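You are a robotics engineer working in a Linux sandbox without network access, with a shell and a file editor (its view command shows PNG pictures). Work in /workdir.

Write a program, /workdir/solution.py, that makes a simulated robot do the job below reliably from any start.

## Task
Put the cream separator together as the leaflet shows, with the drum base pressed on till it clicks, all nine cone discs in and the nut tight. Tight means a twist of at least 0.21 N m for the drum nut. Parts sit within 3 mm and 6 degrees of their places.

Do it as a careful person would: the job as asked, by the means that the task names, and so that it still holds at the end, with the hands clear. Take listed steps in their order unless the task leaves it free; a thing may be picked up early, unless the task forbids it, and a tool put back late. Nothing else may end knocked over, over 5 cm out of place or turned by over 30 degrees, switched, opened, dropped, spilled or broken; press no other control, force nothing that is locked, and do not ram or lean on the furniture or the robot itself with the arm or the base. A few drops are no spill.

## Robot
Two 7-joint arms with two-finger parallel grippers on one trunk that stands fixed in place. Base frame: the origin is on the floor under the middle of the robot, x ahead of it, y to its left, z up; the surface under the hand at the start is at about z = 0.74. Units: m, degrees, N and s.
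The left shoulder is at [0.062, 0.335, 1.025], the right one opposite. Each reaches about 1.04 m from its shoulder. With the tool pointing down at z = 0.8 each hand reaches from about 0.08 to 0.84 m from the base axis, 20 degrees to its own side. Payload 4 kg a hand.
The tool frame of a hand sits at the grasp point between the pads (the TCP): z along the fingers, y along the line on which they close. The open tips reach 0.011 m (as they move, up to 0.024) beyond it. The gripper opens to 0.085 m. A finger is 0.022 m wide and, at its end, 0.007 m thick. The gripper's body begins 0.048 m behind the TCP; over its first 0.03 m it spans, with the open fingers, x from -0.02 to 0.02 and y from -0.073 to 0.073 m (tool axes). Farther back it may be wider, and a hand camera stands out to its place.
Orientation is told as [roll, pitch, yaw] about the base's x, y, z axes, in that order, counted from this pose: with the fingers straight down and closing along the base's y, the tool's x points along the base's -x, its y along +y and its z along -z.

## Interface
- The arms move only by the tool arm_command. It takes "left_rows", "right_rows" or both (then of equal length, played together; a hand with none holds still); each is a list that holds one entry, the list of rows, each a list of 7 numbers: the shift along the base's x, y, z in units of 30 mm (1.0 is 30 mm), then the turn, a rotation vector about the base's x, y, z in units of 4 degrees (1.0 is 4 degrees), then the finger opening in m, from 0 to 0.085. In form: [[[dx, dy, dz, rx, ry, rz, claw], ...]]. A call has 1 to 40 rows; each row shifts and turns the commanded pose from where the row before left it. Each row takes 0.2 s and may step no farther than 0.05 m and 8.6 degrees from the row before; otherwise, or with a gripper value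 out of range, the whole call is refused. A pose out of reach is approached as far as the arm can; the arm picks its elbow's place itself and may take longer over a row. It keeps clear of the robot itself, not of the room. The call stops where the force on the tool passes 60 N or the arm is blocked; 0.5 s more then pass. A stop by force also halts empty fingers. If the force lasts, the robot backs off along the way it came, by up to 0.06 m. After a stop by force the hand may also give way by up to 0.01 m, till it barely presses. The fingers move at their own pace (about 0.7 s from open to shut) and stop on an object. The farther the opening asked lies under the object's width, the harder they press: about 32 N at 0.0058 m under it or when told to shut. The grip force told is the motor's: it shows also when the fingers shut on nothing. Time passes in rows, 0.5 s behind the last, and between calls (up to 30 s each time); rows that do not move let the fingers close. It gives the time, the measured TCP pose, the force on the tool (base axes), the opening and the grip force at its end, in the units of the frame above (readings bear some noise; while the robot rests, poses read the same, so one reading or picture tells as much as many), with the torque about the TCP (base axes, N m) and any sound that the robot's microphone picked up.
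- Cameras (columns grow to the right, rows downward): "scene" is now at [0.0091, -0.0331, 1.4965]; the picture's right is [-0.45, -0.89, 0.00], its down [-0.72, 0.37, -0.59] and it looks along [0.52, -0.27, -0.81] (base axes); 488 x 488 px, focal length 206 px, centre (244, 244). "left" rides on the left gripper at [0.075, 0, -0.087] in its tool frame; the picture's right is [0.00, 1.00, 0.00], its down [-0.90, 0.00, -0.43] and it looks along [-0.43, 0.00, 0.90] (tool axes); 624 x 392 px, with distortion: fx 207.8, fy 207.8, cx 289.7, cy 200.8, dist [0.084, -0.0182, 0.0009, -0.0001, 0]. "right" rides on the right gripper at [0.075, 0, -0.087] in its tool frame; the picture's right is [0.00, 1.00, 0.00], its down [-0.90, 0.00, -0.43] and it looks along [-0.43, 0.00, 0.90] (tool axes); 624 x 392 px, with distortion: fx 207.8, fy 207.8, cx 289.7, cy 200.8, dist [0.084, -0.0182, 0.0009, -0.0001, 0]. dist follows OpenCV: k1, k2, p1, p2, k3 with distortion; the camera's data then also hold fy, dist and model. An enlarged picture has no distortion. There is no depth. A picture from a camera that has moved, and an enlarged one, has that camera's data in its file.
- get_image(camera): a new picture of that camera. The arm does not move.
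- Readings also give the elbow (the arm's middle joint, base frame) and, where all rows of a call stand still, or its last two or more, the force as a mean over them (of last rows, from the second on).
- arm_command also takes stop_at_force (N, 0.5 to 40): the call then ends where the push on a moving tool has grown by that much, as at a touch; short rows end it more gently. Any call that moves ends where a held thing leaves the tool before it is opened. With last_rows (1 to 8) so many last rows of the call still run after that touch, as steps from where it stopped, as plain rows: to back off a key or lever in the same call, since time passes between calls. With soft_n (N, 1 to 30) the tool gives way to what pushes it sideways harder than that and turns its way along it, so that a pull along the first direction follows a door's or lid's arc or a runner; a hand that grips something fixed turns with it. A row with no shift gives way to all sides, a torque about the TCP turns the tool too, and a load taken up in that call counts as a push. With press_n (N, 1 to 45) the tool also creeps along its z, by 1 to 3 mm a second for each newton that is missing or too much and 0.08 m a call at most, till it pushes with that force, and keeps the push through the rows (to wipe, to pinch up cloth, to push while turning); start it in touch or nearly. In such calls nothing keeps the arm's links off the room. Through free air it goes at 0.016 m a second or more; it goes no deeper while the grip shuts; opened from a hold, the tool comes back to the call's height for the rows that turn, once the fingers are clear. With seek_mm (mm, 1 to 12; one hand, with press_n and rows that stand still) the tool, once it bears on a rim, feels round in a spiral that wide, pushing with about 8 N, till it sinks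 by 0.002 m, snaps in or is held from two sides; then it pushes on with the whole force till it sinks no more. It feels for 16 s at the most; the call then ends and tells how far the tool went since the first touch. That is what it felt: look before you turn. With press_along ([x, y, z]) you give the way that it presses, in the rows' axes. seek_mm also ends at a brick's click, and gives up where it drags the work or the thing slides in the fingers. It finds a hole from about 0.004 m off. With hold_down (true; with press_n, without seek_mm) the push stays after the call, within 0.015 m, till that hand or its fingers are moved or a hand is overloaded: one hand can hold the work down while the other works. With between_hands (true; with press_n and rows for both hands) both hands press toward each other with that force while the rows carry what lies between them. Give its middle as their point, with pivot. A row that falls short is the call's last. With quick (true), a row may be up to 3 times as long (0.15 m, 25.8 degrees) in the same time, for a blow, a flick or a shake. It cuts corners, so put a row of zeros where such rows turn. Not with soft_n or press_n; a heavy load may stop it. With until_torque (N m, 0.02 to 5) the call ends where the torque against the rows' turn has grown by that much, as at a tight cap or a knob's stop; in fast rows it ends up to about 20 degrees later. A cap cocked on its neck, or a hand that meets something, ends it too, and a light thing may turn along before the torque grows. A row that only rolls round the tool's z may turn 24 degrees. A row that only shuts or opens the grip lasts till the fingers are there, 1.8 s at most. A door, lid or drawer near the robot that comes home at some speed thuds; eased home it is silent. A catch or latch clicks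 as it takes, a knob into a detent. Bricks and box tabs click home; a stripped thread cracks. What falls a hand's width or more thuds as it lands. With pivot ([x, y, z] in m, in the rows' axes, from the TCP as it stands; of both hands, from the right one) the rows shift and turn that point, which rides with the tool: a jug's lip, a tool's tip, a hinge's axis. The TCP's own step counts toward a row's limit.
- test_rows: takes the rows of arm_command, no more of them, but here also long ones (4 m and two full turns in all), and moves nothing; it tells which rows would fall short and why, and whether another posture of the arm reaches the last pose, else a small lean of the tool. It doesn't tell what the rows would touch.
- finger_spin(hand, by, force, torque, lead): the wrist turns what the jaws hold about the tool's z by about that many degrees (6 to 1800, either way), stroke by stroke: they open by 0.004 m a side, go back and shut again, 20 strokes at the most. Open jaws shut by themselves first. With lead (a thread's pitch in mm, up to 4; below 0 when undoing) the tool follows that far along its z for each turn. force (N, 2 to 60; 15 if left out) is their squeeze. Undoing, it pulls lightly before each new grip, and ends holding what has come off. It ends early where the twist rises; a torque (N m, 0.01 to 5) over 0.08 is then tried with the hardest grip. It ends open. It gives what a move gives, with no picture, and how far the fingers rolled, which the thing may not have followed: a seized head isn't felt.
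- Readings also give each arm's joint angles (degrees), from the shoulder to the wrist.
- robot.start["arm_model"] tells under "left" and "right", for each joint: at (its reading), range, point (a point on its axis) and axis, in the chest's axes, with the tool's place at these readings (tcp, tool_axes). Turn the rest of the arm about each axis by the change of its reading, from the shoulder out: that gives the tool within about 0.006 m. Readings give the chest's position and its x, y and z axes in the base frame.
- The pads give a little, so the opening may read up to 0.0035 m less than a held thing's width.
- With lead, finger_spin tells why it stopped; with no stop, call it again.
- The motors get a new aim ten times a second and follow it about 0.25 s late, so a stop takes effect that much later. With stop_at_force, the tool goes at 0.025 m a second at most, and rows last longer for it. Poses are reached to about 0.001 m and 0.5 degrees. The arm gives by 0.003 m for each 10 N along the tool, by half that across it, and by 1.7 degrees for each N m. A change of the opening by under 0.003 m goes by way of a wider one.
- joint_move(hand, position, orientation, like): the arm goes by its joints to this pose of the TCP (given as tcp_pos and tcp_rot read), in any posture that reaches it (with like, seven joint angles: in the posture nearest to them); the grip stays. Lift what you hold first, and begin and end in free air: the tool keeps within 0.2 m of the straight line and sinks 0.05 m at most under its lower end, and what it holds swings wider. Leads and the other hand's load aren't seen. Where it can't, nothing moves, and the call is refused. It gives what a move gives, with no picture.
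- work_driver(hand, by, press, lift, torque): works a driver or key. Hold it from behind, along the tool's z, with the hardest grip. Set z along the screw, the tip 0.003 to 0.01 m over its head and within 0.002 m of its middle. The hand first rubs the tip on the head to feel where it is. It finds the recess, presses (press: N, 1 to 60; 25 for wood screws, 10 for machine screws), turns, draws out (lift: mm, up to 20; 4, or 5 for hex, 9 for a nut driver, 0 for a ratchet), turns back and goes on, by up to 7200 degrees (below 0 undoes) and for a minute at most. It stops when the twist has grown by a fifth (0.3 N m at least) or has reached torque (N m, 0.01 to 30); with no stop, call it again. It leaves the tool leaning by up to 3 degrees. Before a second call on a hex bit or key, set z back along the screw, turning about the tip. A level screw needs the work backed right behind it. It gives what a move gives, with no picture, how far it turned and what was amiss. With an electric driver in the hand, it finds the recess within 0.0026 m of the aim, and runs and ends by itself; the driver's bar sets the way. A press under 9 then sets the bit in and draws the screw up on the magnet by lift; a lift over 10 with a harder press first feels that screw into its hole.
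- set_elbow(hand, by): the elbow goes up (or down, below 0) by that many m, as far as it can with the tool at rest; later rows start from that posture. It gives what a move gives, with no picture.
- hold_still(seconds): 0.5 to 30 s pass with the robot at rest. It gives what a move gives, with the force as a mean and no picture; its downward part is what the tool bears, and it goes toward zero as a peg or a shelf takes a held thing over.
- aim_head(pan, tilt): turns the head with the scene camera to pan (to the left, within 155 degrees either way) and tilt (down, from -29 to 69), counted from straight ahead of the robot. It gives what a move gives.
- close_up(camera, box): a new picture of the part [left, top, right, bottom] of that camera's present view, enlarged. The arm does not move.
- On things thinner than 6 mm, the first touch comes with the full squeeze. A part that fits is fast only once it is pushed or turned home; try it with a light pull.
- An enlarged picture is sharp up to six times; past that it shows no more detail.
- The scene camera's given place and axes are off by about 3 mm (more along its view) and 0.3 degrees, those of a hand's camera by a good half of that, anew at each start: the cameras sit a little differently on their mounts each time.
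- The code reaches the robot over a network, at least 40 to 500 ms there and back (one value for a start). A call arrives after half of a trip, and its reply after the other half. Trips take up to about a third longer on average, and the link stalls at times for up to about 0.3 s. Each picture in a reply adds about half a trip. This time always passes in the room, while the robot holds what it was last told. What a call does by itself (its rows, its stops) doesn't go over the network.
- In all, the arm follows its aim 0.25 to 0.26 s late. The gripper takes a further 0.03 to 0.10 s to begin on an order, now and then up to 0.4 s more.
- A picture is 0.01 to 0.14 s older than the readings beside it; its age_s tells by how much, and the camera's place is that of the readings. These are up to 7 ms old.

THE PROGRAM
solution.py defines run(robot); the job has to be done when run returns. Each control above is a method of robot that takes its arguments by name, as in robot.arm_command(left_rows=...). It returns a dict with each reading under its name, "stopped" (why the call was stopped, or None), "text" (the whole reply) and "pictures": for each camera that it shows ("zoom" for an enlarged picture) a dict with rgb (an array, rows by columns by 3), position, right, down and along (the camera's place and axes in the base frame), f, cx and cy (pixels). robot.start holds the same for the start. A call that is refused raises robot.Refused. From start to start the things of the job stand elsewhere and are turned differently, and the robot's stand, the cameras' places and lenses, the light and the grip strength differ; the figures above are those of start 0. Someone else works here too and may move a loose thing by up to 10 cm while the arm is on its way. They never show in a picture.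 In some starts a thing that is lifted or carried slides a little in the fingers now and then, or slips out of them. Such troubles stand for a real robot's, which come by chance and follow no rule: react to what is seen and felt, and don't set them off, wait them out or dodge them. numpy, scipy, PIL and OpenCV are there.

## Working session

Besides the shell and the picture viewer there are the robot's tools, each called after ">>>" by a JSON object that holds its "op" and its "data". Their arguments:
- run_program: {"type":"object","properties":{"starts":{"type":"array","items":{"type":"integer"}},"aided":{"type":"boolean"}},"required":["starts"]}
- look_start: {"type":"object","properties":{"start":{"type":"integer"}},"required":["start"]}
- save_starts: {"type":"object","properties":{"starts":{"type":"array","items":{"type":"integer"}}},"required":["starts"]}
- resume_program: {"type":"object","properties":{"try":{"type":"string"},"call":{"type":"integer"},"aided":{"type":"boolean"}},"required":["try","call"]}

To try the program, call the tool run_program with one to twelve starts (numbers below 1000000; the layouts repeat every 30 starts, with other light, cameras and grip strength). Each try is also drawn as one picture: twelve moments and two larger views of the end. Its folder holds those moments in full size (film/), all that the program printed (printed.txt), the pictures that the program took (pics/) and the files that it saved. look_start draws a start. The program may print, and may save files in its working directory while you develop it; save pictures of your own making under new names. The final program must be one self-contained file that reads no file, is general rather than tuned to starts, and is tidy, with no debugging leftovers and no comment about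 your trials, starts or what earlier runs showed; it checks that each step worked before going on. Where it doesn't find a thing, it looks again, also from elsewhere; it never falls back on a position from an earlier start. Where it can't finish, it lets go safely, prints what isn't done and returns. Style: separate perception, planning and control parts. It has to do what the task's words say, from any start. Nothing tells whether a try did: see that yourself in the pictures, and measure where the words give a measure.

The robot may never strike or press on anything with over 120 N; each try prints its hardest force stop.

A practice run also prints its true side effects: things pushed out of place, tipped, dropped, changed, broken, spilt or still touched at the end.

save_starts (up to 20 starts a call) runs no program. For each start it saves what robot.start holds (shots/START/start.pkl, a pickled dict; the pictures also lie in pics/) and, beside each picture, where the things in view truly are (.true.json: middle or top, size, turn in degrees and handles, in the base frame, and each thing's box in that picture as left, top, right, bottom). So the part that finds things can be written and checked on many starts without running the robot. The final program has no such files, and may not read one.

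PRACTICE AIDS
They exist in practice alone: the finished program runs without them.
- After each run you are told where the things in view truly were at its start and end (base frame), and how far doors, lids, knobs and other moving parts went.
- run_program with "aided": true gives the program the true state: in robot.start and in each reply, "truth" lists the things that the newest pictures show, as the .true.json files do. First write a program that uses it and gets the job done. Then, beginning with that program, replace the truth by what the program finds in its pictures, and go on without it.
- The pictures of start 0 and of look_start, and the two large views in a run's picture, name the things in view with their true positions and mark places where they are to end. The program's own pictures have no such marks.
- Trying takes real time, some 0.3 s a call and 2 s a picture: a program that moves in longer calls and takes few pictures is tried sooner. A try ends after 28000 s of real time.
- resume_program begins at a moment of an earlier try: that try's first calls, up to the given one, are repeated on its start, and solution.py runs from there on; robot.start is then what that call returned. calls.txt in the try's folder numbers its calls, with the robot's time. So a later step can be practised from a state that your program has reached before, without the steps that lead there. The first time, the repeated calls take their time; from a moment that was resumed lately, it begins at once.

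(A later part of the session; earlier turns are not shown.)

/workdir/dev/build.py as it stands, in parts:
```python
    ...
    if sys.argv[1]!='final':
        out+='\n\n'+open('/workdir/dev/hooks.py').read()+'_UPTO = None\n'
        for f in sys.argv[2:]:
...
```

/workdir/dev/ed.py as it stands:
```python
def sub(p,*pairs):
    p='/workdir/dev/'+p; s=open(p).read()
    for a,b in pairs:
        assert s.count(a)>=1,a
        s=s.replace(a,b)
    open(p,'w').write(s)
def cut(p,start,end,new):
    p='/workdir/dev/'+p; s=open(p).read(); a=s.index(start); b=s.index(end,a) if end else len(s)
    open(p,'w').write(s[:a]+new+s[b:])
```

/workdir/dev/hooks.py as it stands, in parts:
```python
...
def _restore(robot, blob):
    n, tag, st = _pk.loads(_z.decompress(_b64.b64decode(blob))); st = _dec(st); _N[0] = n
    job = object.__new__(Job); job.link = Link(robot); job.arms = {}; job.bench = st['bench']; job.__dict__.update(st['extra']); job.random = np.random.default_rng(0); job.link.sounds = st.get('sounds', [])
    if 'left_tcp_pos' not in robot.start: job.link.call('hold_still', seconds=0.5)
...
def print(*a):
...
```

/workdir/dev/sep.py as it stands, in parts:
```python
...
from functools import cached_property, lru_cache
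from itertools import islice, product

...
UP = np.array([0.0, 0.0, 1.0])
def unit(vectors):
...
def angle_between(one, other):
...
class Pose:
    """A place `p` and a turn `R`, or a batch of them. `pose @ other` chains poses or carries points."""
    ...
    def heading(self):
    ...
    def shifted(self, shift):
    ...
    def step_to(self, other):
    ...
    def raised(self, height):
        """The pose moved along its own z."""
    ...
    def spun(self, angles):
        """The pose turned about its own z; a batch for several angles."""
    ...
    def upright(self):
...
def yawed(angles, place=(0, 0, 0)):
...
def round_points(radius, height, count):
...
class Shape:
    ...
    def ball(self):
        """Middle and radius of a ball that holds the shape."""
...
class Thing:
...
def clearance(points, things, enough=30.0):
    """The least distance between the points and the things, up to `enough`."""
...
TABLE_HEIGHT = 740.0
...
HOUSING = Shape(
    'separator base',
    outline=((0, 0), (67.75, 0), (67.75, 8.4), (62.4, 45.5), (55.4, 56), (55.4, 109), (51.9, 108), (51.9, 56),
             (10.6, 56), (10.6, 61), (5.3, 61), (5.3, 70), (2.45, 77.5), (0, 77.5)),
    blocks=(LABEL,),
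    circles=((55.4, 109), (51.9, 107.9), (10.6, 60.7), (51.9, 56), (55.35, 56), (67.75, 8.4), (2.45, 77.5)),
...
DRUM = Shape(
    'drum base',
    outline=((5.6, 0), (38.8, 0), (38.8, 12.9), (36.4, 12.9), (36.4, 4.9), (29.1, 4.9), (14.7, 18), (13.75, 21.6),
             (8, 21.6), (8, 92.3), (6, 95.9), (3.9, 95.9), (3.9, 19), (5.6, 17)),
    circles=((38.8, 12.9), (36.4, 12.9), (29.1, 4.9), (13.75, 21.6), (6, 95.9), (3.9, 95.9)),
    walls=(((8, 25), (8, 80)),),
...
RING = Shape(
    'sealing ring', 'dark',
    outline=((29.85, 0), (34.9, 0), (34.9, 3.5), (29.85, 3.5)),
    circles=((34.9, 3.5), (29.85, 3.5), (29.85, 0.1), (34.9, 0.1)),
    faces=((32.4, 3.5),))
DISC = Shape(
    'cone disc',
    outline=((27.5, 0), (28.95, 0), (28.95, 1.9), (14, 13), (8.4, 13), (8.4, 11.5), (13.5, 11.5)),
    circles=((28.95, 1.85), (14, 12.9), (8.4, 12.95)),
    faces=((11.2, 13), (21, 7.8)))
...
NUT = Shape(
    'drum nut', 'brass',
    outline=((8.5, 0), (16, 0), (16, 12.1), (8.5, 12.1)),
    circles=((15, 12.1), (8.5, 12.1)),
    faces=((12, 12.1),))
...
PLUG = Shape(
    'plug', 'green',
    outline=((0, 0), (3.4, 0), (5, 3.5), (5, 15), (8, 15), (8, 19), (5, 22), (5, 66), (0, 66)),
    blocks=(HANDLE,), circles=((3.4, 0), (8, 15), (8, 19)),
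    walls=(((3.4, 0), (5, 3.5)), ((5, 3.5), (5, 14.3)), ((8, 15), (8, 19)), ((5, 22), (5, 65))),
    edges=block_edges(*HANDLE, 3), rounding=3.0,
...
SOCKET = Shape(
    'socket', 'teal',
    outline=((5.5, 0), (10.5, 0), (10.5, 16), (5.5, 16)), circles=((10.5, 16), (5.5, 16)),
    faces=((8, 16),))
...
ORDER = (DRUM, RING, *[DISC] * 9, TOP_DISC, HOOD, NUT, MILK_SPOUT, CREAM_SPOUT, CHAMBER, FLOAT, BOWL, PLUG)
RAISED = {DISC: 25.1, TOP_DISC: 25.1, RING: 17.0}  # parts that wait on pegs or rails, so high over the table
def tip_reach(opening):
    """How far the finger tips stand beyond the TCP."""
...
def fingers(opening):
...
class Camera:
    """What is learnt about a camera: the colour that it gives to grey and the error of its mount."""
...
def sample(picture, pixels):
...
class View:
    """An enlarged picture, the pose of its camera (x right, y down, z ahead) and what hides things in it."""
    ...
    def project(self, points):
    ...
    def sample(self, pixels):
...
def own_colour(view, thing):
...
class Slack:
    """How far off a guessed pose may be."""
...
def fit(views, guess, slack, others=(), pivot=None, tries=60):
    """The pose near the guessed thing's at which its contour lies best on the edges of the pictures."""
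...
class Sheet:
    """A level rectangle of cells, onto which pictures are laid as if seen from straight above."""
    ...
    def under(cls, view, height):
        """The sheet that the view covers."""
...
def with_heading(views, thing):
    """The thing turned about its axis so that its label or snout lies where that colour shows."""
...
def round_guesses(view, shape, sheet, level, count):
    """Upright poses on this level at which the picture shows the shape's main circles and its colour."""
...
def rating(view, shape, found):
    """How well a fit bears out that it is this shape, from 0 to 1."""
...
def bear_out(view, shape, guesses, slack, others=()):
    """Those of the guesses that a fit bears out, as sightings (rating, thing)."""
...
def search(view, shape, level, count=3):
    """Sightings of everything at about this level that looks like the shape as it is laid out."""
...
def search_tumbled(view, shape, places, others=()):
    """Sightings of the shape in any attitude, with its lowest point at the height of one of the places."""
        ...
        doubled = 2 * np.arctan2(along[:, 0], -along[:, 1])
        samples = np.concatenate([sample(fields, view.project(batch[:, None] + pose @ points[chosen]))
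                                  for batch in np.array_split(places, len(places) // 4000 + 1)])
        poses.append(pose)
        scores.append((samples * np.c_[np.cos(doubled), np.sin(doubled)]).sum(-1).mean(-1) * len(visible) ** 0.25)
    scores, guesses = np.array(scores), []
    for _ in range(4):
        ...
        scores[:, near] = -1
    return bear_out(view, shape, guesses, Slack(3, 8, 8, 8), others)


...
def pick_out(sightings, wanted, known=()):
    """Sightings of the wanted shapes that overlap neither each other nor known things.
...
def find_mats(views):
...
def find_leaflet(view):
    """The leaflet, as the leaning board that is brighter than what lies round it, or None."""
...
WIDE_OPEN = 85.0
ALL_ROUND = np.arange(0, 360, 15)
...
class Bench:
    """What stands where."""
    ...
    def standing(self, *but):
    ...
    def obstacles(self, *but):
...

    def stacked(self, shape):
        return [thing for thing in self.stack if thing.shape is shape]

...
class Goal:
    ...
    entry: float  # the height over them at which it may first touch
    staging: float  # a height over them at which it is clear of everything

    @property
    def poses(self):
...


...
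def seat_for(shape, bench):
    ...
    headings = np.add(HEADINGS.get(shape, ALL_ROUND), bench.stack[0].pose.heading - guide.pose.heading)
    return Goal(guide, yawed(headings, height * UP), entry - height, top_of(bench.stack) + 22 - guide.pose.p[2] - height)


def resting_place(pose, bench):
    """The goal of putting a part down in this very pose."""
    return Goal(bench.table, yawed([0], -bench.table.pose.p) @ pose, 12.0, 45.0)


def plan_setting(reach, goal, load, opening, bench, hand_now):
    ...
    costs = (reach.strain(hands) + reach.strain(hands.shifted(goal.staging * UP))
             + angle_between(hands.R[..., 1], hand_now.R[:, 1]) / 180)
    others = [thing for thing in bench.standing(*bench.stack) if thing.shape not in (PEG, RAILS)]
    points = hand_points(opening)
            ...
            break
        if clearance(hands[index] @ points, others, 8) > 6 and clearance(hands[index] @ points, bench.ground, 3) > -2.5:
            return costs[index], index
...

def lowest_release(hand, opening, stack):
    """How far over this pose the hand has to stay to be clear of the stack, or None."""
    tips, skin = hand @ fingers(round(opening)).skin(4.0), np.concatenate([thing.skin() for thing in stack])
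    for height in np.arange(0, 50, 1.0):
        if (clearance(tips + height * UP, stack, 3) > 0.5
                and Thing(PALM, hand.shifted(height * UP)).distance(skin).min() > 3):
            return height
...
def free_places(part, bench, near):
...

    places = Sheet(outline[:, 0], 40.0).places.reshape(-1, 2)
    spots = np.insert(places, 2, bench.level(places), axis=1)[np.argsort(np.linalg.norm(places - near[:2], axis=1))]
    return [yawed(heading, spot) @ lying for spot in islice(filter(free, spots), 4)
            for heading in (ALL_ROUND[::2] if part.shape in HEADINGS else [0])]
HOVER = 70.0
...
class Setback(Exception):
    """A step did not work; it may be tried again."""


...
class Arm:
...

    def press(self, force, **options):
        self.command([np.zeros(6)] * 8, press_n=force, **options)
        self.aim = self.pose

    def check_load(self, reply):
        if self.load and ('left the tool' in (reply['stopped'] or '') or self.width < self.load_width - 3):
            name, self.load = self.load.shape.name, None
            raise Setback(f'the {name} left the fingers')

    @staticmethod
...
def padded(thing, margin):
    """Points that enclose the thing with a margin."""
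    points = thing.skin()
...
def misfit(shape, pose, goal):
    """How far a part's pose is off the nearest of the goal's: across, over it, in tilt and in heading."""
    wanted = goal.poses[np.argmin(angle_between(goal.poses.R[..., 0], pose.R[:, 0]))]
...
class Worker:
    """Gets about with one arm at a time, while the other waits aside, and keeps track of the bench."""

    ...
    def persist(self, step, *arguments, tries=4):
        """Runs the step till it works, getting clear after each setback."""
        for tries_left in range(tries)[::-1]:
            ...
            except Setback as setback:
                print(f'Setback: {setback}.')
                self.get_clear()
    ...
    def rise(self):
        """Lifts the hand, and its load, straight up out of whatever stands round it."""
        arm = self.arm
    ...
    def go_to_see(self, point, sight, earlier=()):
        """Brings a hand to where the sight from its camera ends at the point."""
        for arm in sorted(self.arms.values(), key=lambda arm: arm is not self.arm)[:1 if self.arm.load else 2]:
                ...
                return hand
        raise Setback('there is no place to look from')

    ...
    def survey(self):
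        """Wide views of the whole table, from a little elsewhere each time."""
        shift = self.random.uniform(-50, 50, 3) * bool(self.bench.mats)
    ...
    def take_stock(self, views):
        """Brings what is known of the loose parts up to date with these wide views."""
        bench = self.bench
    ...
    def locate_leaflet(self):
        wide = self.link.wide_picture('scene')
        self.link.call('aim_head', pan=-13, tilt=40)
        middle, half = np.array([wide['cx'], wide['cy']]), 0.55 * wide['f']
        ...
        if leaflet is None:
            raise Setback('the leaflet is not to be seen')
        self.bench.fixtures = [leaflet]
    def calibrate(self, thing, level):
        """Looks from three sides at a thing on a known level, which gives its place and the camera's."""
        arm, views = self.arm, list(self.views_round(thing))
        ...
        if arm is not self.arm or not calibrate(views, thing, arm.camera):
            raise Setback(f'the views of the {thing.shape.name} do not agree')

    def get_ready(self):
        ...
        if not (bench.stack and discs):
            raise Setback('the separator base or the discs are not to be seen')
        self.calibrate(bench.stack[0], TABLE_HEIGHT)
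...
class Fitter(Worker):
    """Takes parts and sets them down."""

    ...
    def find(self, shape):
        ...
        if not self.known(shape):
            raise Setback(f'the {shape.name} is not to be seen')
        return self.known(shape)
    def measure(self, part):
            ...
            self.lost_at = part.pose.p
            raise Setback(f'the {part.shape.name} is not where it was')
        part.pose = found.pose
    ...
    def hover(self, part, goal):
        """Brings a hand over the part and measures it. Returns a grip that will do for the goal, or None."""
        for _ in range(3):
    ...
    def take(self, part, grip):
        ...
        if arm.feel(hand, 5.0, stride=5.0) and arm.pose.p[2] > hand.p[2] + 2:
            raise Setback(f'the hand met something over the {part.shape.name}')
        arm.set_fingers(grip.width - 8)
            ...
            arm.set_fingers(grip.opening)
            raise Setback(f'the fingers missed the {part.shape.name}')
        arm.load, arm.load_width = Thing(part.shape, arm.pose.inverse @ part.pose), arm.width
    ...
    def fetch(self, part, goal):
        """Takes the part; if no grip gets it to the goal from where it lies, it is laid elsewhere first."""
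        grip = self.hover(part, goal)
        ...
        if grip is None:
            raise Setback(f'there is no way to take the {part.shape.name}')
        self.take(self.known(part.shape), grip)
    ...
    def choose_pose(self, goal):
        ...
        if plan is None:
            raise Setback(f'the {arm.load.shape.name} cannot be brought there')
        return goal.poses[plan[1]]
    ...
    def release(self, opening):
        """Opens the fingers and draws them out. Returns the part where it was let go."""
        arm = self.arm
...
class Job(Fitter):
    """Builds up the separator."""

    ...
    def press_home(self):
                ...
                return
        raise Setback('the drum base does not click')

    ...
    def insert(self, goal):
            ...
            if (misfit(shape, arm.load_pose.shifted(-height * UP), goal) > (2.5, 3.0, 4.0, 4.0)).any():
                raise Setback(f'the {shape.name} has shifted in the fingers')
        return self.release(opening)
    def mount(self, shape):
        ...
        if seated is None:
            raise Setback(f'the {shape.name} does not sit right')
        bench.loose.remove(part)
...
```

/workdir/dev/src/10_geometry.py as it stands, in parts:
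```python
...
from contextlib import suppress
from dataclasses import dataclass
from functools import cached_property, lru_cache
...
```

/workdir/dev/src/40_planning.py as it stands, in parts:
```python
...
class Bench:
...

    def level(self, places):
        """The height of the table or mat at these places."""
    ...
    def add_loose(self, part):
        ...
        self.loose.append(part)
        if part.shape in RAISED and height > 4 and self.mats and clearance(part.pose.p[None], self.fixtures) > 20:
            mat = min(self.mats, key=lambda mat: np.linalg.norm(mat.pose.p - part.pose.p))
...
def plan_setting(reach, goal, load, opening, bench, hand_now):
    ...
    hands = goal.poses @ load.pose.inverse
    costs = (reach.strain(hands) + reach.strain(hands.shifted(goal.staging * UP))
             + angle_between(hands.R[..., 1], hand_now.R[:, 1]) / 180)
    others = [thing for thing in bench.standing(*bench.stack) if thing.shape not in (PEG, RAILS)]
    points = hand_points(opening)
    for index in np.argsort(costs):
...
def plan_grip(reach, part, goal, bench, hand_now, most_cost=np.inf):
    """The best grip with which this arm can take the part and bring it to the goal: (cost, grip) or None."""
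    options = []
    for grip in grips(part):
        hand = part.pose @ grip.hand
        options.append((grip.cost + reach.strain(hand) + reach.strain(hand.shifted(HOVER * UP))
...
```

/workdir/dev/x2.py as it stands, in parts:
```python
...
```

View /workdir/v/a.png

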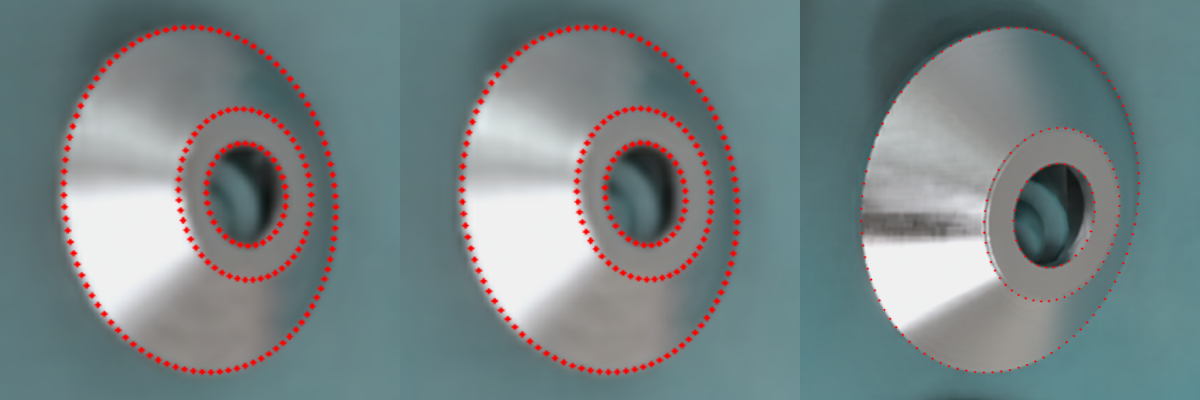

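```bash
cd /workdir/dev; python3 - <<'E'
from ed import *
sub('src/32_search.py',
("""        samples = np.concatenate([sample(fields, view.project(batch[:, None] + pose @ points[chosen]))
                                  for batch in np.array_split(places, len(places) // 4000 + 1)])
        poses.append(pose)
        scores.append((samples * np.c_[np.cos(doubled), np.sin(doubled)]).sum(-1).mean(-1) * len(visible) ** 0.25)
""","""        wanted = np.c_[np.cos(doubled), np.sin(doubled)]
        if len(chosen) > 12 and np.linalg.norm(wanted.mean(0)) < 0.6:  # seen edge on, it would match any straight line
            samples = np.concatenate([sample(fields, view.project(batch[:, None] + pose @ points[chosen]))
                                      for batch in np.array_split(places, len(places) // 4000 + 1)])
            poses.append(pose)
            scores.append((samples * wanted).sum(-1).mean(-1) * len(visible) ** 0.25)
"""),
("    return bear_out(view, shape, guesses, Slack(3, 8, 8, 8), others)\n","    return [entry for entry in bear_out(view, shape, guesses, Slack(3, 8, 8, 8), others) if entry[0] > 0.68]\n"))
sub('src/40_planning.py',
("""    def stacked(self, shape):
""","""    def spots(self, centre, radius, gap):
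        \"\"\"Points on the ground round the centre.\"\"\"
        places = Sheet([centre - radius, centre + radius], gap).places.reshape(-1, 2)
        return np.insert(places, 2, self.level(places), axis=1)

    def missing(self, shape):
        return self.to_mount.count(shape) > sum(part.shape is shape for part in self.loose)

    def stacked(self, shape):
"""),
("""    staging: float  # a height over them at which it is clear of everything
""","""    staging: float  # a height over them at which it is clear of everything
    most_lean: float = 90.0  # of the hand
"""),
("""    return Goal(guide, yawed(headings, height * UP), entry - height, top_of(bench.stack) + 22 - guide.pose.p[2] - height)
""","""    staging = top_of(bench.stack) + 22 - guide.pose.p[2] - height
    return Goal(guide, yawed(headings, height * UP), entry - height, staging, 3.0 if shape is NUT else 90.0)
"""),
('''def resting_place(pose, bench):
    """The goal of putting a part down in this very pose."""
    return Goal(bench.table, yawed([0], -bench.table.pose.p) @ pose, 12.0, 45.0)
''','''def resting_place(shape, pose, bench):
    """The goal of putting a part down in this pose."""
    return Goal(bench.table, bench.table.pose.inverse @ pose.spun([0] if shape in HEADINGS else ALL_ROUND), 20.0, 45.0)
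'''),
("""             + angle_between(hands.R[..., 1], hand_now.R[:, 1]) / 180)
""","""             + angle_between(hands.R[..., 1], hand_now.R[:, 1]) / 180 + np.where(hands.tilt > goal.most_lean, np.inf, 0))
"""),
("bench.ground, 3) > -2.5:","bench.ground, 3) > -5:"),
('''def lowest_release(hand, opening, stack):
    """How far over this pose the hand has to stay to be clear of the stack, or None."""
    tips, skin = hand @ fingers(round(opening)).skin(4.0), np.concatenate([thing.skin() for thing in stack])
    for height in np.arange(0, 50, 1.0):
        if (clearance(tips + height * UP, stack, 3) > 0.5
''','''def lowest_release(hand, opening, bench):
    """How far over this pose the hand has to stay to be clear of the stack and the ground, or None."""
    tips, skin = hand @ fingers(round(opening)).skin(4.0), np.concatenate([thing.skin() for thing in bench.stack])
    for height in np.arange(0, 60, 1.0):
        if (clearance(tips + height * UP, bench.stack + bench.ground, 3) > 0.5
'''),
("""    places = Sheet(outline[:, 0], 40.0).places.reshape(-1, 2)
    spots = np.insert(places, 2, bench.level(places), axis=1)[np.argsort(np.linalg.norm(places - near[:2], axis=1))]
""","""    spots = sorted(bench.spots(near, 400.0, 40.0), key=lambda spot: np.linalg.norm(spot - near))
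"""))
sub('src/50_control.py',
('''    """A step did not work; it may be tried again."""
''','''    """A step did not work; it may be tried again. `lost_at` is where the part went missing, if it did."""

    def __init__(self, message, lost_at=None):
        super().__init__(message)
        self.lost_at = lost_at
'''),
("""            name, self.load = self.load.shape.name, None
            raise Setback(f'the {name} left the fingers')
""","""            lost, self.load = Thing(self.load.shape, self.load_pose), None
            raise Setback(f'the {lost.shape.name} left the fingers', lost.middle)
"""),
("""    def press(self, force, **options):
        self.command([np.zeros(6)] * 8, press_n=force, **options)
        self.aim = self.pose
""","""    def press(self, force, drag=(0, 0, 0)):
        \"\"\"Presses straight down with this force, and drags the hand along meanwhile.\"\"\"
        try:
            self.command([np.r_[drag, 0, 0, 0] / 8] * 8, press_n=force, press_along=[0, 0, -1])
        finally:
            self.aim = self.pose
"""))
E
cat > src/60_job.py <<'E'
# ======================================================================================================
# The job
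# ======================================================================================================

SURVEY = (('left', 500, 230), ('right', 530, -40), ('right', 530, -330), ('right', 530, -650))
SURVEY_HEIGHT = 1160.0
WIDE_BOX = (100, 0, 480, 236)
NUT_PITCH, NUT_TORQUE = 1.5, 0.33
SEATED = (2.2, 1.8, 3.0, 4.0)  # the most misfit of a part that sits right


def padded(thing, margin):
    """Points that enclose the thing with a margin."""
    points = thing.skin()
    return points + margin * unit(points - thing.middle)


def misfit(shape, pose, goal):
    """How far a part's pose is off the nearest of the goal's: across, over it, in tilt and in heading."""
    wanted = goal.poses[np.argmin(angle_between(goal.poses.R[..., 0], pose.R[:, 0]))]
    shift = pose @ shape.ball[0] - wanted @ shape.ball[0]
    turn = angle_between(wanted.R[:, 0], pose.R[:, 0]) if shape in HEADINGS else 0.0
    return np.array([np.hypot(*shift[:2]), abs(shift[2]), angle_between(wanted.axis, pose.axis), turn])


class Worker:
    """Gets about with one arm at a time, while the other waits aside, and keeps track of the bench."""

    def __init__(self, robot):
        self.link = Link(robot)
        self.arms = {side: Arm(self.link, side) for side in ('right', 'left')}
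        self.arm = self.arms['left']
        self.bench = Bench()
        self.random = np.random.default_rng(0)
        self.lost_at = None  # where the next part went missing

    def persist(self, step, *arguments, tries=7):
        """Runs the step till it works, getting clear after each setback."""
        for tries_left in range(tries)[::-1]:
            try:
                return step(*arguments)
            except Setback as setback:
                print(f'Setback: {setback}.')
                self.note(setback)
                if not tries_left:
                    raise
                try:
                    self.get_clear()
                except Setback as further:
                    self.note(further)

    def note(self, setback):
        if setback.lost_at is not None:
            self.lost_at = setback.lost_at

    # ---- getting about

    def get_clear(self):
        arm = self.arm
        if not arm.load and arm.width < WIDE_OPEN - 4:
            arm.set_fingers(arm.width + 4)
        self.rise()

    def rise(self):
        """Lifts the hand, and its load, straight up out of whatever stands round it."""
        arm = self.arm
        near = [thing for thing in self.bench.loose + self.bench.stack
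                if np.linalg.norm((thing.middle - arm.pose.p)[:2]) < thing.radius + 60]
        height = max(top_of(near + [self.bench.table]), TABLE_HEIGHT + 45) + 20 - (arm.pose @ arm.points)[:, 2].min()
        if height > 0:
            arm.glide(arm.aim.shifted(height * UP), stride=15.0)

    def travel(self, goal):
        self.arm.travel(goal, self.bench.obstacles())

    def park(self):
        self.travel(yawed(130 * self.arm.sign, (290, 660 * self.arm.sign, 1150)))

    def use(self, arm):
        if arm is not self.arm:
            self.park()
            self.arm = arm

    # ---- looking

    def go_to_see(self, point, sight, earlier=()):
        """Brings a hand to where the sight from its camera ends at the point."""
        for arm in sorted(self.arms.values(), key=lambda arm: arm is not self.arm)[:1 if self.arm.load else 2]:
            points = hand_points(arm.width if arm.load else WIDE_OPEN, arm.load)
            hand = plan_view(arm.reach, arm.mount.p, point, sight, points, self.bench, arm.pose, earlier)
            if hand:
                self.use(arm)
                if not arm.load:
                    arm.opening = WIDE_OPEN
                self.travel(hand)
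                return hand
        raise Setback('there is no place to look from')

    def views_round(self, points, distance, sights=(TO_LEFT, AHEAD, TO_RIGHT)):
        """Views of the points, each from another side."""
        hands = []
        for sight in sights:
            hands.append(self.go_to_see(points.mean(0), sight * distance, hands))
            yield self.arm.look(points)

    def survey(self):
        """Wide views of the whole table, from a little elsewhere each time."""
        shift = self.random.uniform(-50, 50, 3) * bool(self.bench.mats)
        views = []
        for side, x, y in SURVEY:
            self.use(self.arms[side])
            self.arm.opening = WIDE_OPEN
            self.travel(yawed(90 * self.arm.sign + shift[2], (x + shift[0], y + shift[1], SURVEY_HEIGHT)))
            views.append(self.arm.view(WIDE_BOX))
        return views

    def take_stock(self, views, sightings=()):
        """Brings what is known of the loose parts up to date with these wide views."""
        bench = self.bench
        wanted = [*bench.to_mount] + [HOUSING, SOCKET] * (not bench.stack)
        sightings = [*sightings] + [(0.585, thing) for thing in bench.loose]
        for view, shape in product(views, dict.fromkeys(wanted)):
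            sightings += search(view, shape, TABLE_HEIGHT + RAISED.get(shape, 4.0), 12 if shape is DISC else 5)
        bench.loose = []
        for thing in pick_out(sightings, wanted, bench.stack[:1]):
            if thing.shape in ORDER:
                bench.add_loose(thing)
            else:
                (bench.stack if thing.shape is HOUSING else bench.fixtures).append(thing)

    def look_for(self, shape, views, centre, radius):
        """Takes stock, view by view, till the part is found, however it lies round the centre."""
        bench = self.bench
        for view in views:
            self.take_stock([view])
            if shape is not PLUG:
                spots = bench.spots(centre, radius, 3.0)
                for thing in bench.loose + bench.stack[:1]:
                    if rating(view, thing.shape, fit([view], thing, Slack(2, 3, 2), tries=10)) > 0.75:
                        spots = spots[np.linalg.norm((spots - thing.middle)[:, :2], axis=1) > 0.6 * thing.radius]
                self.take_stock([], search_tumbled(view, shape, spots, bench.stack))
            if not bench.missing(shape):
                return

    def locate_leaflet(self):
        wide = self.link.wide_picture('scene')
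        self.link.call('aim_head', pan=-13, tilt=40)
        middle, half = np.array([wide['cx'], wide['cy']]), 0.55 * wide['f']
        picture = self.link.close_up('scene', [*(middle - half), *(middle + half)])
        leaflet = find_leaflet(View(picture, Camera(wide)))
        if leaflet is None:
            raise Setback('the leaflet is not to be seen')
        self.bench.fixtures = [leaflet]

    def calibrate(self, thing, level):
        """Looks from three sides at a thing on a known level, which gives its place and the camera's."""
        arm, views = self.arm, list(self.views_round(padded(thing, 14), 160 + thing.radius))
        guess = Thing(thing.shape, Pose((*thing.pose.p[:2], level)))
        thing.pose = with_heading(views, Thing(thing.shape, fit(views, guess, Slack(5, 0.01, 0.01), tries=120).pose)).pose
        if arm is not self.arm or not calibrate(views, thing, arm.camera):
            raise Setback(f'the views of the {thing.shape.name} do not agree')

    def get_ready(self):
        bench = self.bench
        bench.stack = []
        views = self.survey()
        self.locate_leaflet()
        for view in views:
            view.hiders += bench.fixtures
        bench.mats = find_mats(views)
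        self.take_stock(views)
        discs = [part for part in bench.loose if part.shape is DISC and part.pose.p[2] > TABLE_HEIGHT + 16]
        if not (bench.stack and discs):
            raise Setback('the separator base or the discs are not to be seen')
        self.calibrate(bench.stack[0], TABLE_HEIGHT)
        self.use(self.arms['left'])
        self.calibrate(min(discs, key=lambda disc: np.linalg.norm(disc.pose.p - self.arm.reach.shoulder)),
                       TABLE_HEIGHT + RAISED[DISC])

    def follow_stack(self, views, member, slack=Slack(1.0, 0.3, 0.1, 0.3)):
        """Moves the stack to where the views show this member of it. Returns whether they do."""
        found = fit(views, member, slack, [thing for thing in self.bench.stack if thing is not member])
        if found.good:
            self.bench.move_stack(member, found.pose)
        return found.good

    def relocate_stack(self):
        """Finds the separator again after it has been moved."""
        bench, housing = self.bench, self.bench.stack[0]
        for view in self.views_round(housing.middle + round_points(190, 0, 12), 430, (AHEAD, TO_LEFT, TO_RIGHT)):
            member = max(bench.stack, key=lambda thing: thing.shape.circles[0][0] + 1e-3 * thing.pose.p[2])
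            before, level = member.pose, member.pose.p[2]
            for guess in round_guesses(view, member.shape, Sheet.under(view, level), level, 3):
                bench.move_stack(member, Pose(guess.p, before.R))
                if self.follow_stack([view], member, Slack(4, 0.5, 0.1, 0.1)):
                    views = list(self.views_round(padded(housing, 14), 270))
                    bench.move_stack(housing, with_heading(views, housing).pose)
                    self.follow_stack(views, housing, Slack(1.5, 0.3, 0.1, 3))
                    return
            bench.move_stack(member, before)
        raise Setback('the separator is not to be seen')


class Fitter(Worker):
    """Takes parts and sets them down."""

    def __init__(self, robot):
        super().__init__(robot)
        self.origin = None  # the pose in which the load was found
        self.misses = 0  # how often the load has failed to go in

    # ---- finding a part

    def known(self, shape):
        parts = [part for part in self.bench.loose if part.shape is shape]
        return min(parts, key=lambda part: np.linalg.norm(part.pose.p - self.bench.stack[0].pose.p), default=None)

    def find(self, shape):
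        if self.lost_at is not None:
            place, self.lost_at = np.r_[self.lost_at[:2], TABLE_HEIGHT], None
            views = self.views_round(place + round_points(180, 0, 12), 380, (AHEAD, TO_LEFT, TO_RIGHT))
            self.look_for(shape, views, place, 160.0)
        if not self.known(shape):
            self.look_for(shape, self.survey(), np.array([500.0, -200.0]), np.array([350.0, 750.0]))
        if not self.known(shape):
            raise Setback(f'the {shape.name} is not to be seen')
        return self.known(shape)

    def measure(self, part):
        """Measures a loose part from where the hand is."""
        view = self.arm.look(padded(part, 16))
        found = fit([view], part, Slack(4, 4, 3), self.bench.standing(part, *self.bench.fixtures), tries=100)
        self.bench.loose.remove(part)
        if not found.good or own_colour(view, Thing(part.shape, found.pose)) < 0.4:
            raise Setback(f'the {part.shape.name} is not where it was', part.middle)
        part.pose = found.pose
        self.bench.add_loose(part)

    # ---- taking it

    def choose_grip(self, part, goal):
        best = None
        for arm in sorted(self.arms.values(), key=lambda arm: arm is not self.arm):
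            extra = 0.0 if arm is self.arm else 1.0
            plan = plan_grip(arm.reach, part, goal, self.bench, arm.pose, best[0] - extra if best else np.inf)
            if plan:
                best = plan[0] + extra, arm, plan[1]
        return best and best[1:]

    def line_up(self, part, goal):
        """Brings a hand over the part and measures it. Returns a grip that will do for the goal, or None."""
        for looks in range(3):
            choice = self.choose_grip(part, goal)
            if choice is None:
                return None
            arm, grip = choice
            over = (part.pose @ grip.hand).shifted(HOVER * UP)
            if looks and arm is self.arm and np.abs(arm.pose.step_to(over)).max() < 22:
                break
            self.use(arm)
            arm.opening = max(grip.opening, 70.0)
            self.travel(over)
            self.measure(part)
        return grip

    def take(self, part, grip):
        arm, hand = self.arm, part.pose @ grip.hand
        arm.opening = grip.opening
        arm.glide(hand.shifted((HOVER - 15) * UP))
        if arm.feel(hand.shifted(4 * grip.grounded * UP), 5.0, stride=5.0) and arm.pose.p[2] > hand.p[2] + 5:
            raise Setback(f'the hand met something over the {part.shape.name}')
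        if grip.grounded:
            arm.settle(hand.shifted(4 * UP), within=0.5)
            arm.feel(hand.shifted(-5 * UP), 2.5, stride=1.5)
        arm.set_fingers(grip.width - 8)
        if abs(arm.width - grip.width) > 3:
            arm.set_fingers(grip.opening)
            raise Setback(f'the fingers missed the {part.shape.name}')
        arm.load, arm.load_width = Thing(part.shape, arm.pose.inverse @ part.pose), arm.width
        self.origin, self.misses = part.pose, 0
        self.bench.loose.remove(part)

    def fetch(self, part, goal):
        """Takes the part; if no grip gets it to the goal from where it lies, it is laid elsewhere first."""
        grip = self.line_up(part, goal)
        if grip is None:
            self.go_to_see(part.middle, (150 + part.radius) * AHEAD)
            self.measure(part)
            grip = self.line_up(part, goal)
        if grip is None:
            part = self.lay_elsewhere(part, goal)
            grip = self.line_up(part, goal)
        if grip is None:
            raise Setback(f'no grip gets the {part.shape.name} to its seat')
        self.take(part, grip)

    def lay_elsewhere(self, part, goal):
        """Lays the part where a grip gets it on to the goal. Returns it as it lies there."""
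        bench = self.bench
        for near, most_cost in product((part.middle, bench.stack[0].middle), (3.0, 6.0)):
            for pose in free_places(part, bench, near):
                rest, moved = resting_place(part.shape, pose, bench), Thing(part.shape, pose)
                bench.loose.remove(part)
                onward = any(plan_grip(arm.reach, moved, goal, bench, arm.pose, most_cost) for arm in self.arms.values())
                bench.loose.append(part)
                grip = onward and self.line_up(part, rest)
                if grip:
                    self.take(part, grip)
                    return self.put_down(rest)
        raise Setback(f'there is no way to take the {part.shape.name}')

    # ---- setting it down

    def hand_for(self, pose, height=0.0):
        return pose.shifted(height * UP) @ self.arm.load.pose.inverse

    def choose_pose(self, goal):
        arm = self.arm
        plan = plan_setting(arm.reach, goal, arm.load, arm.width + 8, self.bench, arm.pose)
        if plan is None:
            raise Setback(f'the {arm.load.shape.name} cannot be brought there')
        return goal.poses[plan[1]]

    def measure_load(self, also=()):
        """Measures the load in the fingers. Returns the view, which holds these things too, or None."""
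        arm = self.arm
        held = Thing(arm.load.shape, arm.load_pose)
        view = arm.look(np.concatenate([padded(thing, 8) for thing in (held, *also)]))
        grasp = arm.pose.raised(4 - tip_reach(arm.width)).p
        found = None
        for slack in (Slack(1, 1.5, 2, 2), Slack(4, 5, 9, 6)):
            other = fit([view], held, slack, self.bench.stack, grasp, 120)
            found = other if found is None or other.match > found.match + 0.05 else found
            if found.match > 0.85:
                break
        if not found.good:
            return None
        arm.load.pose = arm.pose.inverse @ found.pose
        view.hiders.append(Thing(held.shape, found.pose))
        return view

    def release_height(self, pose):
        height = lowest_release(self.hand_for(pose), self.loosened(), self.bench)
        if height is None:
            raise Setback(f'the hand has no room to let go of the {self.arm.load.shape.name}')
        return height

    def loosened(self):
        """The opening at which the load is let go."""
        return self.arm.width + (4 if self.arm.load.shape is RING else 9)

    def lower(self, pose, goal, height):
        """Lowers the load to this height over the pose, giving way where it rubs. Returns whether it got there."""
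        arm = self.arm
        if not arm.feel(self.hand_for(pose, max(goal.entry + 4, height)), 4.0, stride=5.0):
            arm.settle(self.hand_for(pose, max(goal.entry + 4, height)), within=0.7)
        for force in (4.0, 6.0, 8.0):
            over = arm.load_pose.p[2] - pose.p[2] - height
            touched = arm.feel(arm.aim.shifted(-(over + 3 * (height == 0)) * UP), force, stride=2.5)
            if not touched or arm.load_pose.p[2] - pose.p[2] < height + 1.5:
                return True
        return False

    def release(self):
        """Opens the fingers and draws them out. Returns the part where it was let go."""
        arm = self.arm
        part = Thing(arm.load.shape, arm.load_pose)
        arm.let_go(self.loosened())
        self.bench.loose.append(part)
        self.rise()
        return part

    def put_down(self, goal):
        self.travel(self.hand_for(self.choose_pose(goal), goal.staging))
        self.measure_load()
        pose = self.choose_pose(goal)
        self.arm.glide(self.hand_for(pose, goal.staging), stride=8.0)
        self.lower(pose, goal, self.release_height(pose))
        return self.release()

    def put_back(self):
        """Puts the load where it was taken from or, if that was on the stack, on a free place."""
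        bench, load = self.bench, Thing(self.arm.load.shape, self.origin)
        on_stack = clearance(load.skin(), bench.stack) < 5
        for pose in [self.origin] * (not on_stack) + free_places(load, bench, self.arm.pose.p):
            goal = resting_place(load.shape, pose, bench)
            if plan_setting(self.arm.reach, goal, self.arm.load, self.loosened(), bench, self.arm.pose):
                return self.put_down(goal)
        raise Setback(f'there is no place for the {load.shape.name}')


class Job(Fitter):
    """Builds up the separator."""

    def __init__(self, robot):
        super().__init__(robot)
        self.fastened = False  # whether the part in work has clicked or got tight

    # ---- bringing a part into its seat

    def stage(self, goal):
        """Carries the load over its seat and measures both. Returns the pose that the load is to take."""
        arm, guide = self.arm, goal.base
        self.travel(self.hand_for(self.choose_pose(goal), goal.staging))
        view = self.measure_load([guide])
        if view and not self.follow_stack([view], guide):
            self.go_to_see(guide.middle, (190 + guide.radius) * BESIDE)
            view = arm.look(padded(guide, 14))
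            view.hiders.append(Thing(arm.load.shape, arm.load_pose))
            if not self.follow_stack([view], guide):
                self.put_back()
                self.relocate_stack()
                raise Setback('the separator was not where it had been')
            self.travel(self.hand_for(self.choose_pose(goal), goal.staging))
            view = self.measure_load()
        if view is None:
            raise Setback(f'the {arm.load.shape.name} does not sit in the fingers as it should')
        pose = self.choose_pose(goal)
        arm.glide(self.hand_for(pose, goal.staging), stride=8.0)
        return pose

    def insert(self, goal):
        """Takes the load into its seat or, where the hand has no room for that, as near as it can, and lets go."""
        arm, shape = self.arm, self.arm.load.shape
        pose = self.stage(goal)
        height = 11.0 if shape is NUT else self.release_height(pose)
        self.link.sounds.clear()
        if not self.lower(pose, goal, height) and not (shape is DRUM and arm.load_pose.p[2] < pose.p[2] + 8):
            raise Setback(f'the {shape.name} does not go in')
        if shape is NUT:
            arm.feel(arm.aim.shifted(-4 * UP), 4.0, stride=2.0)
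            return self.screw_down(goal)
        if shape is DRUM:
            self.press_home()
        elif self.measure_load():
            if height > 8:
                arm.settle(self.hand_for(pose, height))
            if (misfit(shape, arm.load_pose.shifted(-height * UP), goal) > (2.5, 3.0, 4.0, 4.0)).any():
                raise Setback(f'the {shape.name} has shifted in the fingers')
        return self.release()

    def press_home(self):
        for force in (0.0, 12.0, 18.0):
            if force:
                self.arm.press(force)
            if any('snap' in sound or 'click' in sound for sound in self.link.sounds):
                self.fastened = True
                return
        raise Setback('the drum base does not click')

    def screw_down(self, goal):
        """Turns the nut down till the twist rises. Returns it as it then stands."""
        arm = self.arm
        nut, grip_height = Thing(NUT, arm.load_pose), arm.load.pose.p[2]
        self.bench.loose.append(nut)
        for _ in range(5):
            self.fastened = arm.spin(1200, NUT_TORQUE, NUT_PITCH)
            nut.pose = fit([arm.look(padded(nut, 14))], nut, Slack(0.7, 4, 1.5), self.bench.stack, tries=100).pose
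            if self.fastened:
                break
            arm.glide(arm.aim.shifted((nut.pose.p[2] - grip_height - arm.pose.p[2]) * UP), stride=4.0)
        self.rise()
        return nut

    # ---- checking it

    def locate_on_stack(self, shape, goal):
        """The part as it lies in or near its seat, looked at from more sides where it does not seem right."""
        arm, seat = self.arm, Thing(shape, goal.poses[0])
        arm.set_fingers(WIDE_OPEN)
        near = np.linalg.norm(arm.pose.p - seat.middle) < 170
        views, best = [], None
        for view in chain([arm.look(padded(seat, 12))] if near else [],
                          self.views_round(padded(seat, 22), 170 + seat.radius, (AHEAD, TO_LEFT, TO_RIGHT))):
            views.append(view)
            best = fit(views, seat, Slack(1.2, 2.5, 2.5), self.bench.stack, tries=120)
            if best.good and (misfit(shape, best.pose, goal) < SEATED).all():
                return Thing(shape, best.pose)
        for height in (0, 10, 25, goal.entry):
            other = fit(views, Thing(shape, seat.pose.shifted(height * UP)), Slack(4, 7, 9, 8), self.bench.stack, tries=200)
            best = other if other.match > best.match else best
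        sunk = (best.pose @ shape.ball[0] - seat.middle)[2] < -2
        return Thing(shape, best.pose) if best.good and not sunk else None

    def confirm(self, shape, goal):
        """Adds the part to the stack if it sits right. Where it lies amiss on the stack, it counts as loose."""
        bench = self.bench
        part = self.locate_on_stack(shape, goal)
        bench.loose = [thing for thing in bench.loose if np.linalg.norm((thing.middle - goal.base.middle)[:2]) > 40]
        if part and (misfit(shape, part.pose, goal) < SEATED).all() and (self.fastened or shape not in (DRUM, NUT)):
            bench.stack.append(Thing(shape, part.pose.upright()))
            self.fastened = False
            return True
        if part:
            bench.loose.append(part)
        self.lost_at = None if part else goal.base.middle
        return False

    def mount(self, shape):
        goal = seat_for(shape, self.bench)
        over_stack = self.lost_at is not None and np.linalg.norm((self.lost_at - goal.base.middle)[:2]) < 70
        if over_stack and self.confirm(shape, goal):
            self.lost_at = None
            return
        if self.arm.load and self.misses > 1:
            self.put_back()
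        if not self.arm.load:
            self.fetch(self.find(shape), goal)
        self.misses += 1
        self.insert(goal)
        if not self.confirm(shape, goal):
            raise Setback(f'the {shape.name} does not sit right')

    def give_up(self):
        """Lets go of any load where that does no harm, and takes the hand away."""
        with suppress(Setback):
            self.get_clear()
        if self.arm.load:
            with suppress(Setback):
                self.persist(self.put_back, tries=2)
        with suppress(Setback):
            self.park()


def run(robot):
    job = Job(robot)
    try:
        job.persist(job.get_ready)
        for shape in ORDER:
            job.persist(job.mount, shape)
        job.persist(job.park)
    except Setback:
        job.give_up()
    left = [shape.name for shape in job.bench.to_mount]
    print(f'Not done: {", ".join(left)}.' if left else 'The separator is put together.')
E
python3 - <<'E'
from ed import *
sub('src/10_geometry.py',("import islice, product","import chain, islice, product"))
E
python3 build.py dev x2.py; python3 -c "import sep"; awk 'length>120' sep.py | cut -c1-60
```

```text
             + angle_between(hands.R[..., 1], hand_now.R[:, 
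        thing.pose = with_heading(views, Thing(thing.shape, 
                onward = any(plan_grip(arm.reach, moved, goa
            other = fit(views, Thing(shape, seat.pose.shifte
```

```bash
cd /workdir/dev; python3 - <<'E'
from ed import *
sub('src/10_geometry.py',("from dataclasses import","from copy import copy\nfrom dataclasses import"))
sub('src/40_planning.py',
("""    def level(self, places):""","""    def without(self, part):
        other = copy(self)
        other.loose = [thing for thing in self.loose if thing is not part]
        return other

    def over_stack(self, place):
        return np.linalg.norm((place - self.stack[0].pose.p)[:2]) < 65

    def level(self, places):"""),
("if part.shape in RAISED and height > 4 and self.mats and clearance(part.pose.p[None], self.fixtures) > 20:",
 "if part.shape in RAISED and 4 < height < 30 and self.mats and clearance(part.pose.p[None], self.fixtures) > 20:"),
("""    options = []
    for grip in grips(part):
""","""    bench, options = bench.without(part), []
    for grip in grips(part):
"""),
("""    costs = (reach.strain(hands) + reach.strain(hands.shifted(goal.staging * UP))
             + angle_between(hands.R[..., 1], hand_now.R[:, 1]) / 180 + np.where(hands.tilt > goal.most_lean, np.inf, 0))
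""","""    costs = (reach.strain(hands) + reach.strain(hands.shifted(goal.staging * UP))
             + angle_between(hands.R[..., 1], hand_now.R[:, 1]) / 180)
    costs[hands.tilt > goal.most_lean] = np.inf
"""))
sub('src/60_job.py',
("""        bench = self.bench
        for near, most_cost in""","""        bench = self.bench.without(part)
        for near, most_cost in"""),
("""                bench.loose.remove(part)
                onward = any(plan_grip(arm.reach, moved, goal, bench, arm.pose, most_cost) for arm in self.arms.values())
                bench.loose.append(part)
                grip = onward and self.line_up(part, rest)
""","""                onward = (plan_grip(arm.reach, moved, goal, bench, arm.pose, most_cost) for arm in self.arms.values())
                grip = any(onward) and self.line_up(part, rest)
"""),
("if np.linalg.norm((thing.middle - goal.base.middle)[:2]) > 40]","if not bench.over_stack(thing.middle)]"),
("""        over_stack = self.lost_at is not None and np.linalg.norm((self.lost_at - goal.base.middle)[:2]) < 70
        if over_stack and self.confirm(shape, goal):
""","""        if self.lost_at is not None and self.bench.over_stack(self.lost_at) and self.confirm(shape, goal):
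"""),
("""        thing.pose = with_heading(views, Thing(thing.shape, fit(views, guess, Slack(5, 0.01, 0.01), tries=120).pose)).pose
""","""        thing.pose = fit(views, guess, Slack(5, 0.01, 0.01), tries=120).pose
        thing.pose = with_heading(views, thing).pose
"""),
("""            other = fit(views, Thing(shape, seat.pose.shifted(height * UP)), Slack(4, 7, 9, 8), self.bench.stack, tries=200)
""","""            guess = Thing(shape, seat.pose.shifted(height * UP))
            other = fit(views, guess, Slack(4, 7, 9, 8), self.bench.stack, tries=200)
"""))
sub('hooks.py',("job.bench = st['bench']; ","job.bench = st['bench']; job.fastened = False; "))
E
python3 build.py dev x2.py ../runs/015_start1/state0329.pkl
```

```text
(no output)
```

>>> {"op": "resume_program", "data": {"try": "runs/015_start1", "call": 329}}

```text
start 1: the program ran to its end; ended at 1285 s after 169 calls; force stops 0; side effects: none; picture: runs/016_start1/film.png
truly, at the start (base frame, m): separator base middle [0.513, -0.141, 0.794], turned -92.0 degrees; sealing ring middle [0.372, 0.298, 0.759], turned -88.0 degrees; cone disc middle [0.457, 0.301, 0.771], turned -88.0 degrees; cone disc middle [0.46, 0.213, 0.771], turned -88.0 degrees; cone disc middle [0.463, 0.125, 0.771], turned -88.0 degrees; cone disc middle [0.542, 0.304, 0.771], turned -88.0 degrees; cone disc middle [0.545, 0.216, 0.771], turned -88.0 degrees; cone disc middle [0.548, 0.128, 0.771], turned -88.0 degrees; cone disc middle [0.627, 0.307, 0.771], turned -88.0 degrees; cone disc middle [0.631, 0.219, 0.771], turned -88.0 degrees; cone disc middle [0.634, 0.131, 0.771], turned -88.0 degrees; top disc middle [0.637, 0.043, 0.779], turned -88.0 degrees; drum hood middle [0.356, 0.031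, 0.785], turned 146.0 degrees; milk spout middle [0.378, -0.322, 0.764], turned 68.0 degrees; cream spout middle [0.349, -0.557, 0.765], turned -143.0 degrees; float chamber middle [0.618, -0.593, 0.764], turned 35.0 degrees
truly, at the end (base frame, m): separator base middle [0.513, -0.141, 0.794], turned -92.0 degrees; sealing ring middle [0.514, -0.141, 0.808], turned -105.0 degrees; cone disc middle [0.515, -0.141, 0.844], turned -84.0 degrees; cone disc middle [0.514, -0.141, 0.832], turned -95.0 degrees; cone disc middle [0.514, -0.142, 0.824], turned -92.0 degrees; cone disc middle [0.515, -0.141, 0.848], turned -92.0 degrees; cone disc middle [0.515, -0.141, 0.836], turned -89.0 degrees; cone disc middle [0.515, -0.141, 0.82], turned -90.0 degrees; cone disc middle [0.514, -0.142, 0.852], turned -91.0 degrees; cone disc middle [0.514, -0.141, 0.84], turned -92.0 degrees; cone disc middle [0.514, -0.141, 0.828], turned -85.0 degrees; top disc middle [0.514, -0.141, 0.864], turned -90.0 degrees; drum hood middle [0.515, -0.141, 0.846], turned 144.0 degrees; milk spout middle [0.5, -0.123, 0.859], turned -142.0 degrees; cream spout middle [0.501, -0.161, 0.885], turned -37.0 degrees; float chamber middle [0.516, -0.142, 0.913], turned 33.0 degrees
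Setback: the right arm did not get there: out of reach.
Setback: the separator is not to be seen.
Setback: the separator is not to be seen.
Setback: the separator is not to be seen.
Setback: the separator is not to be seen.
Setback: the separator is not to be seen.
Setback: the plug left the fingers.
FAILED Setback('the plug left the fingers')
```

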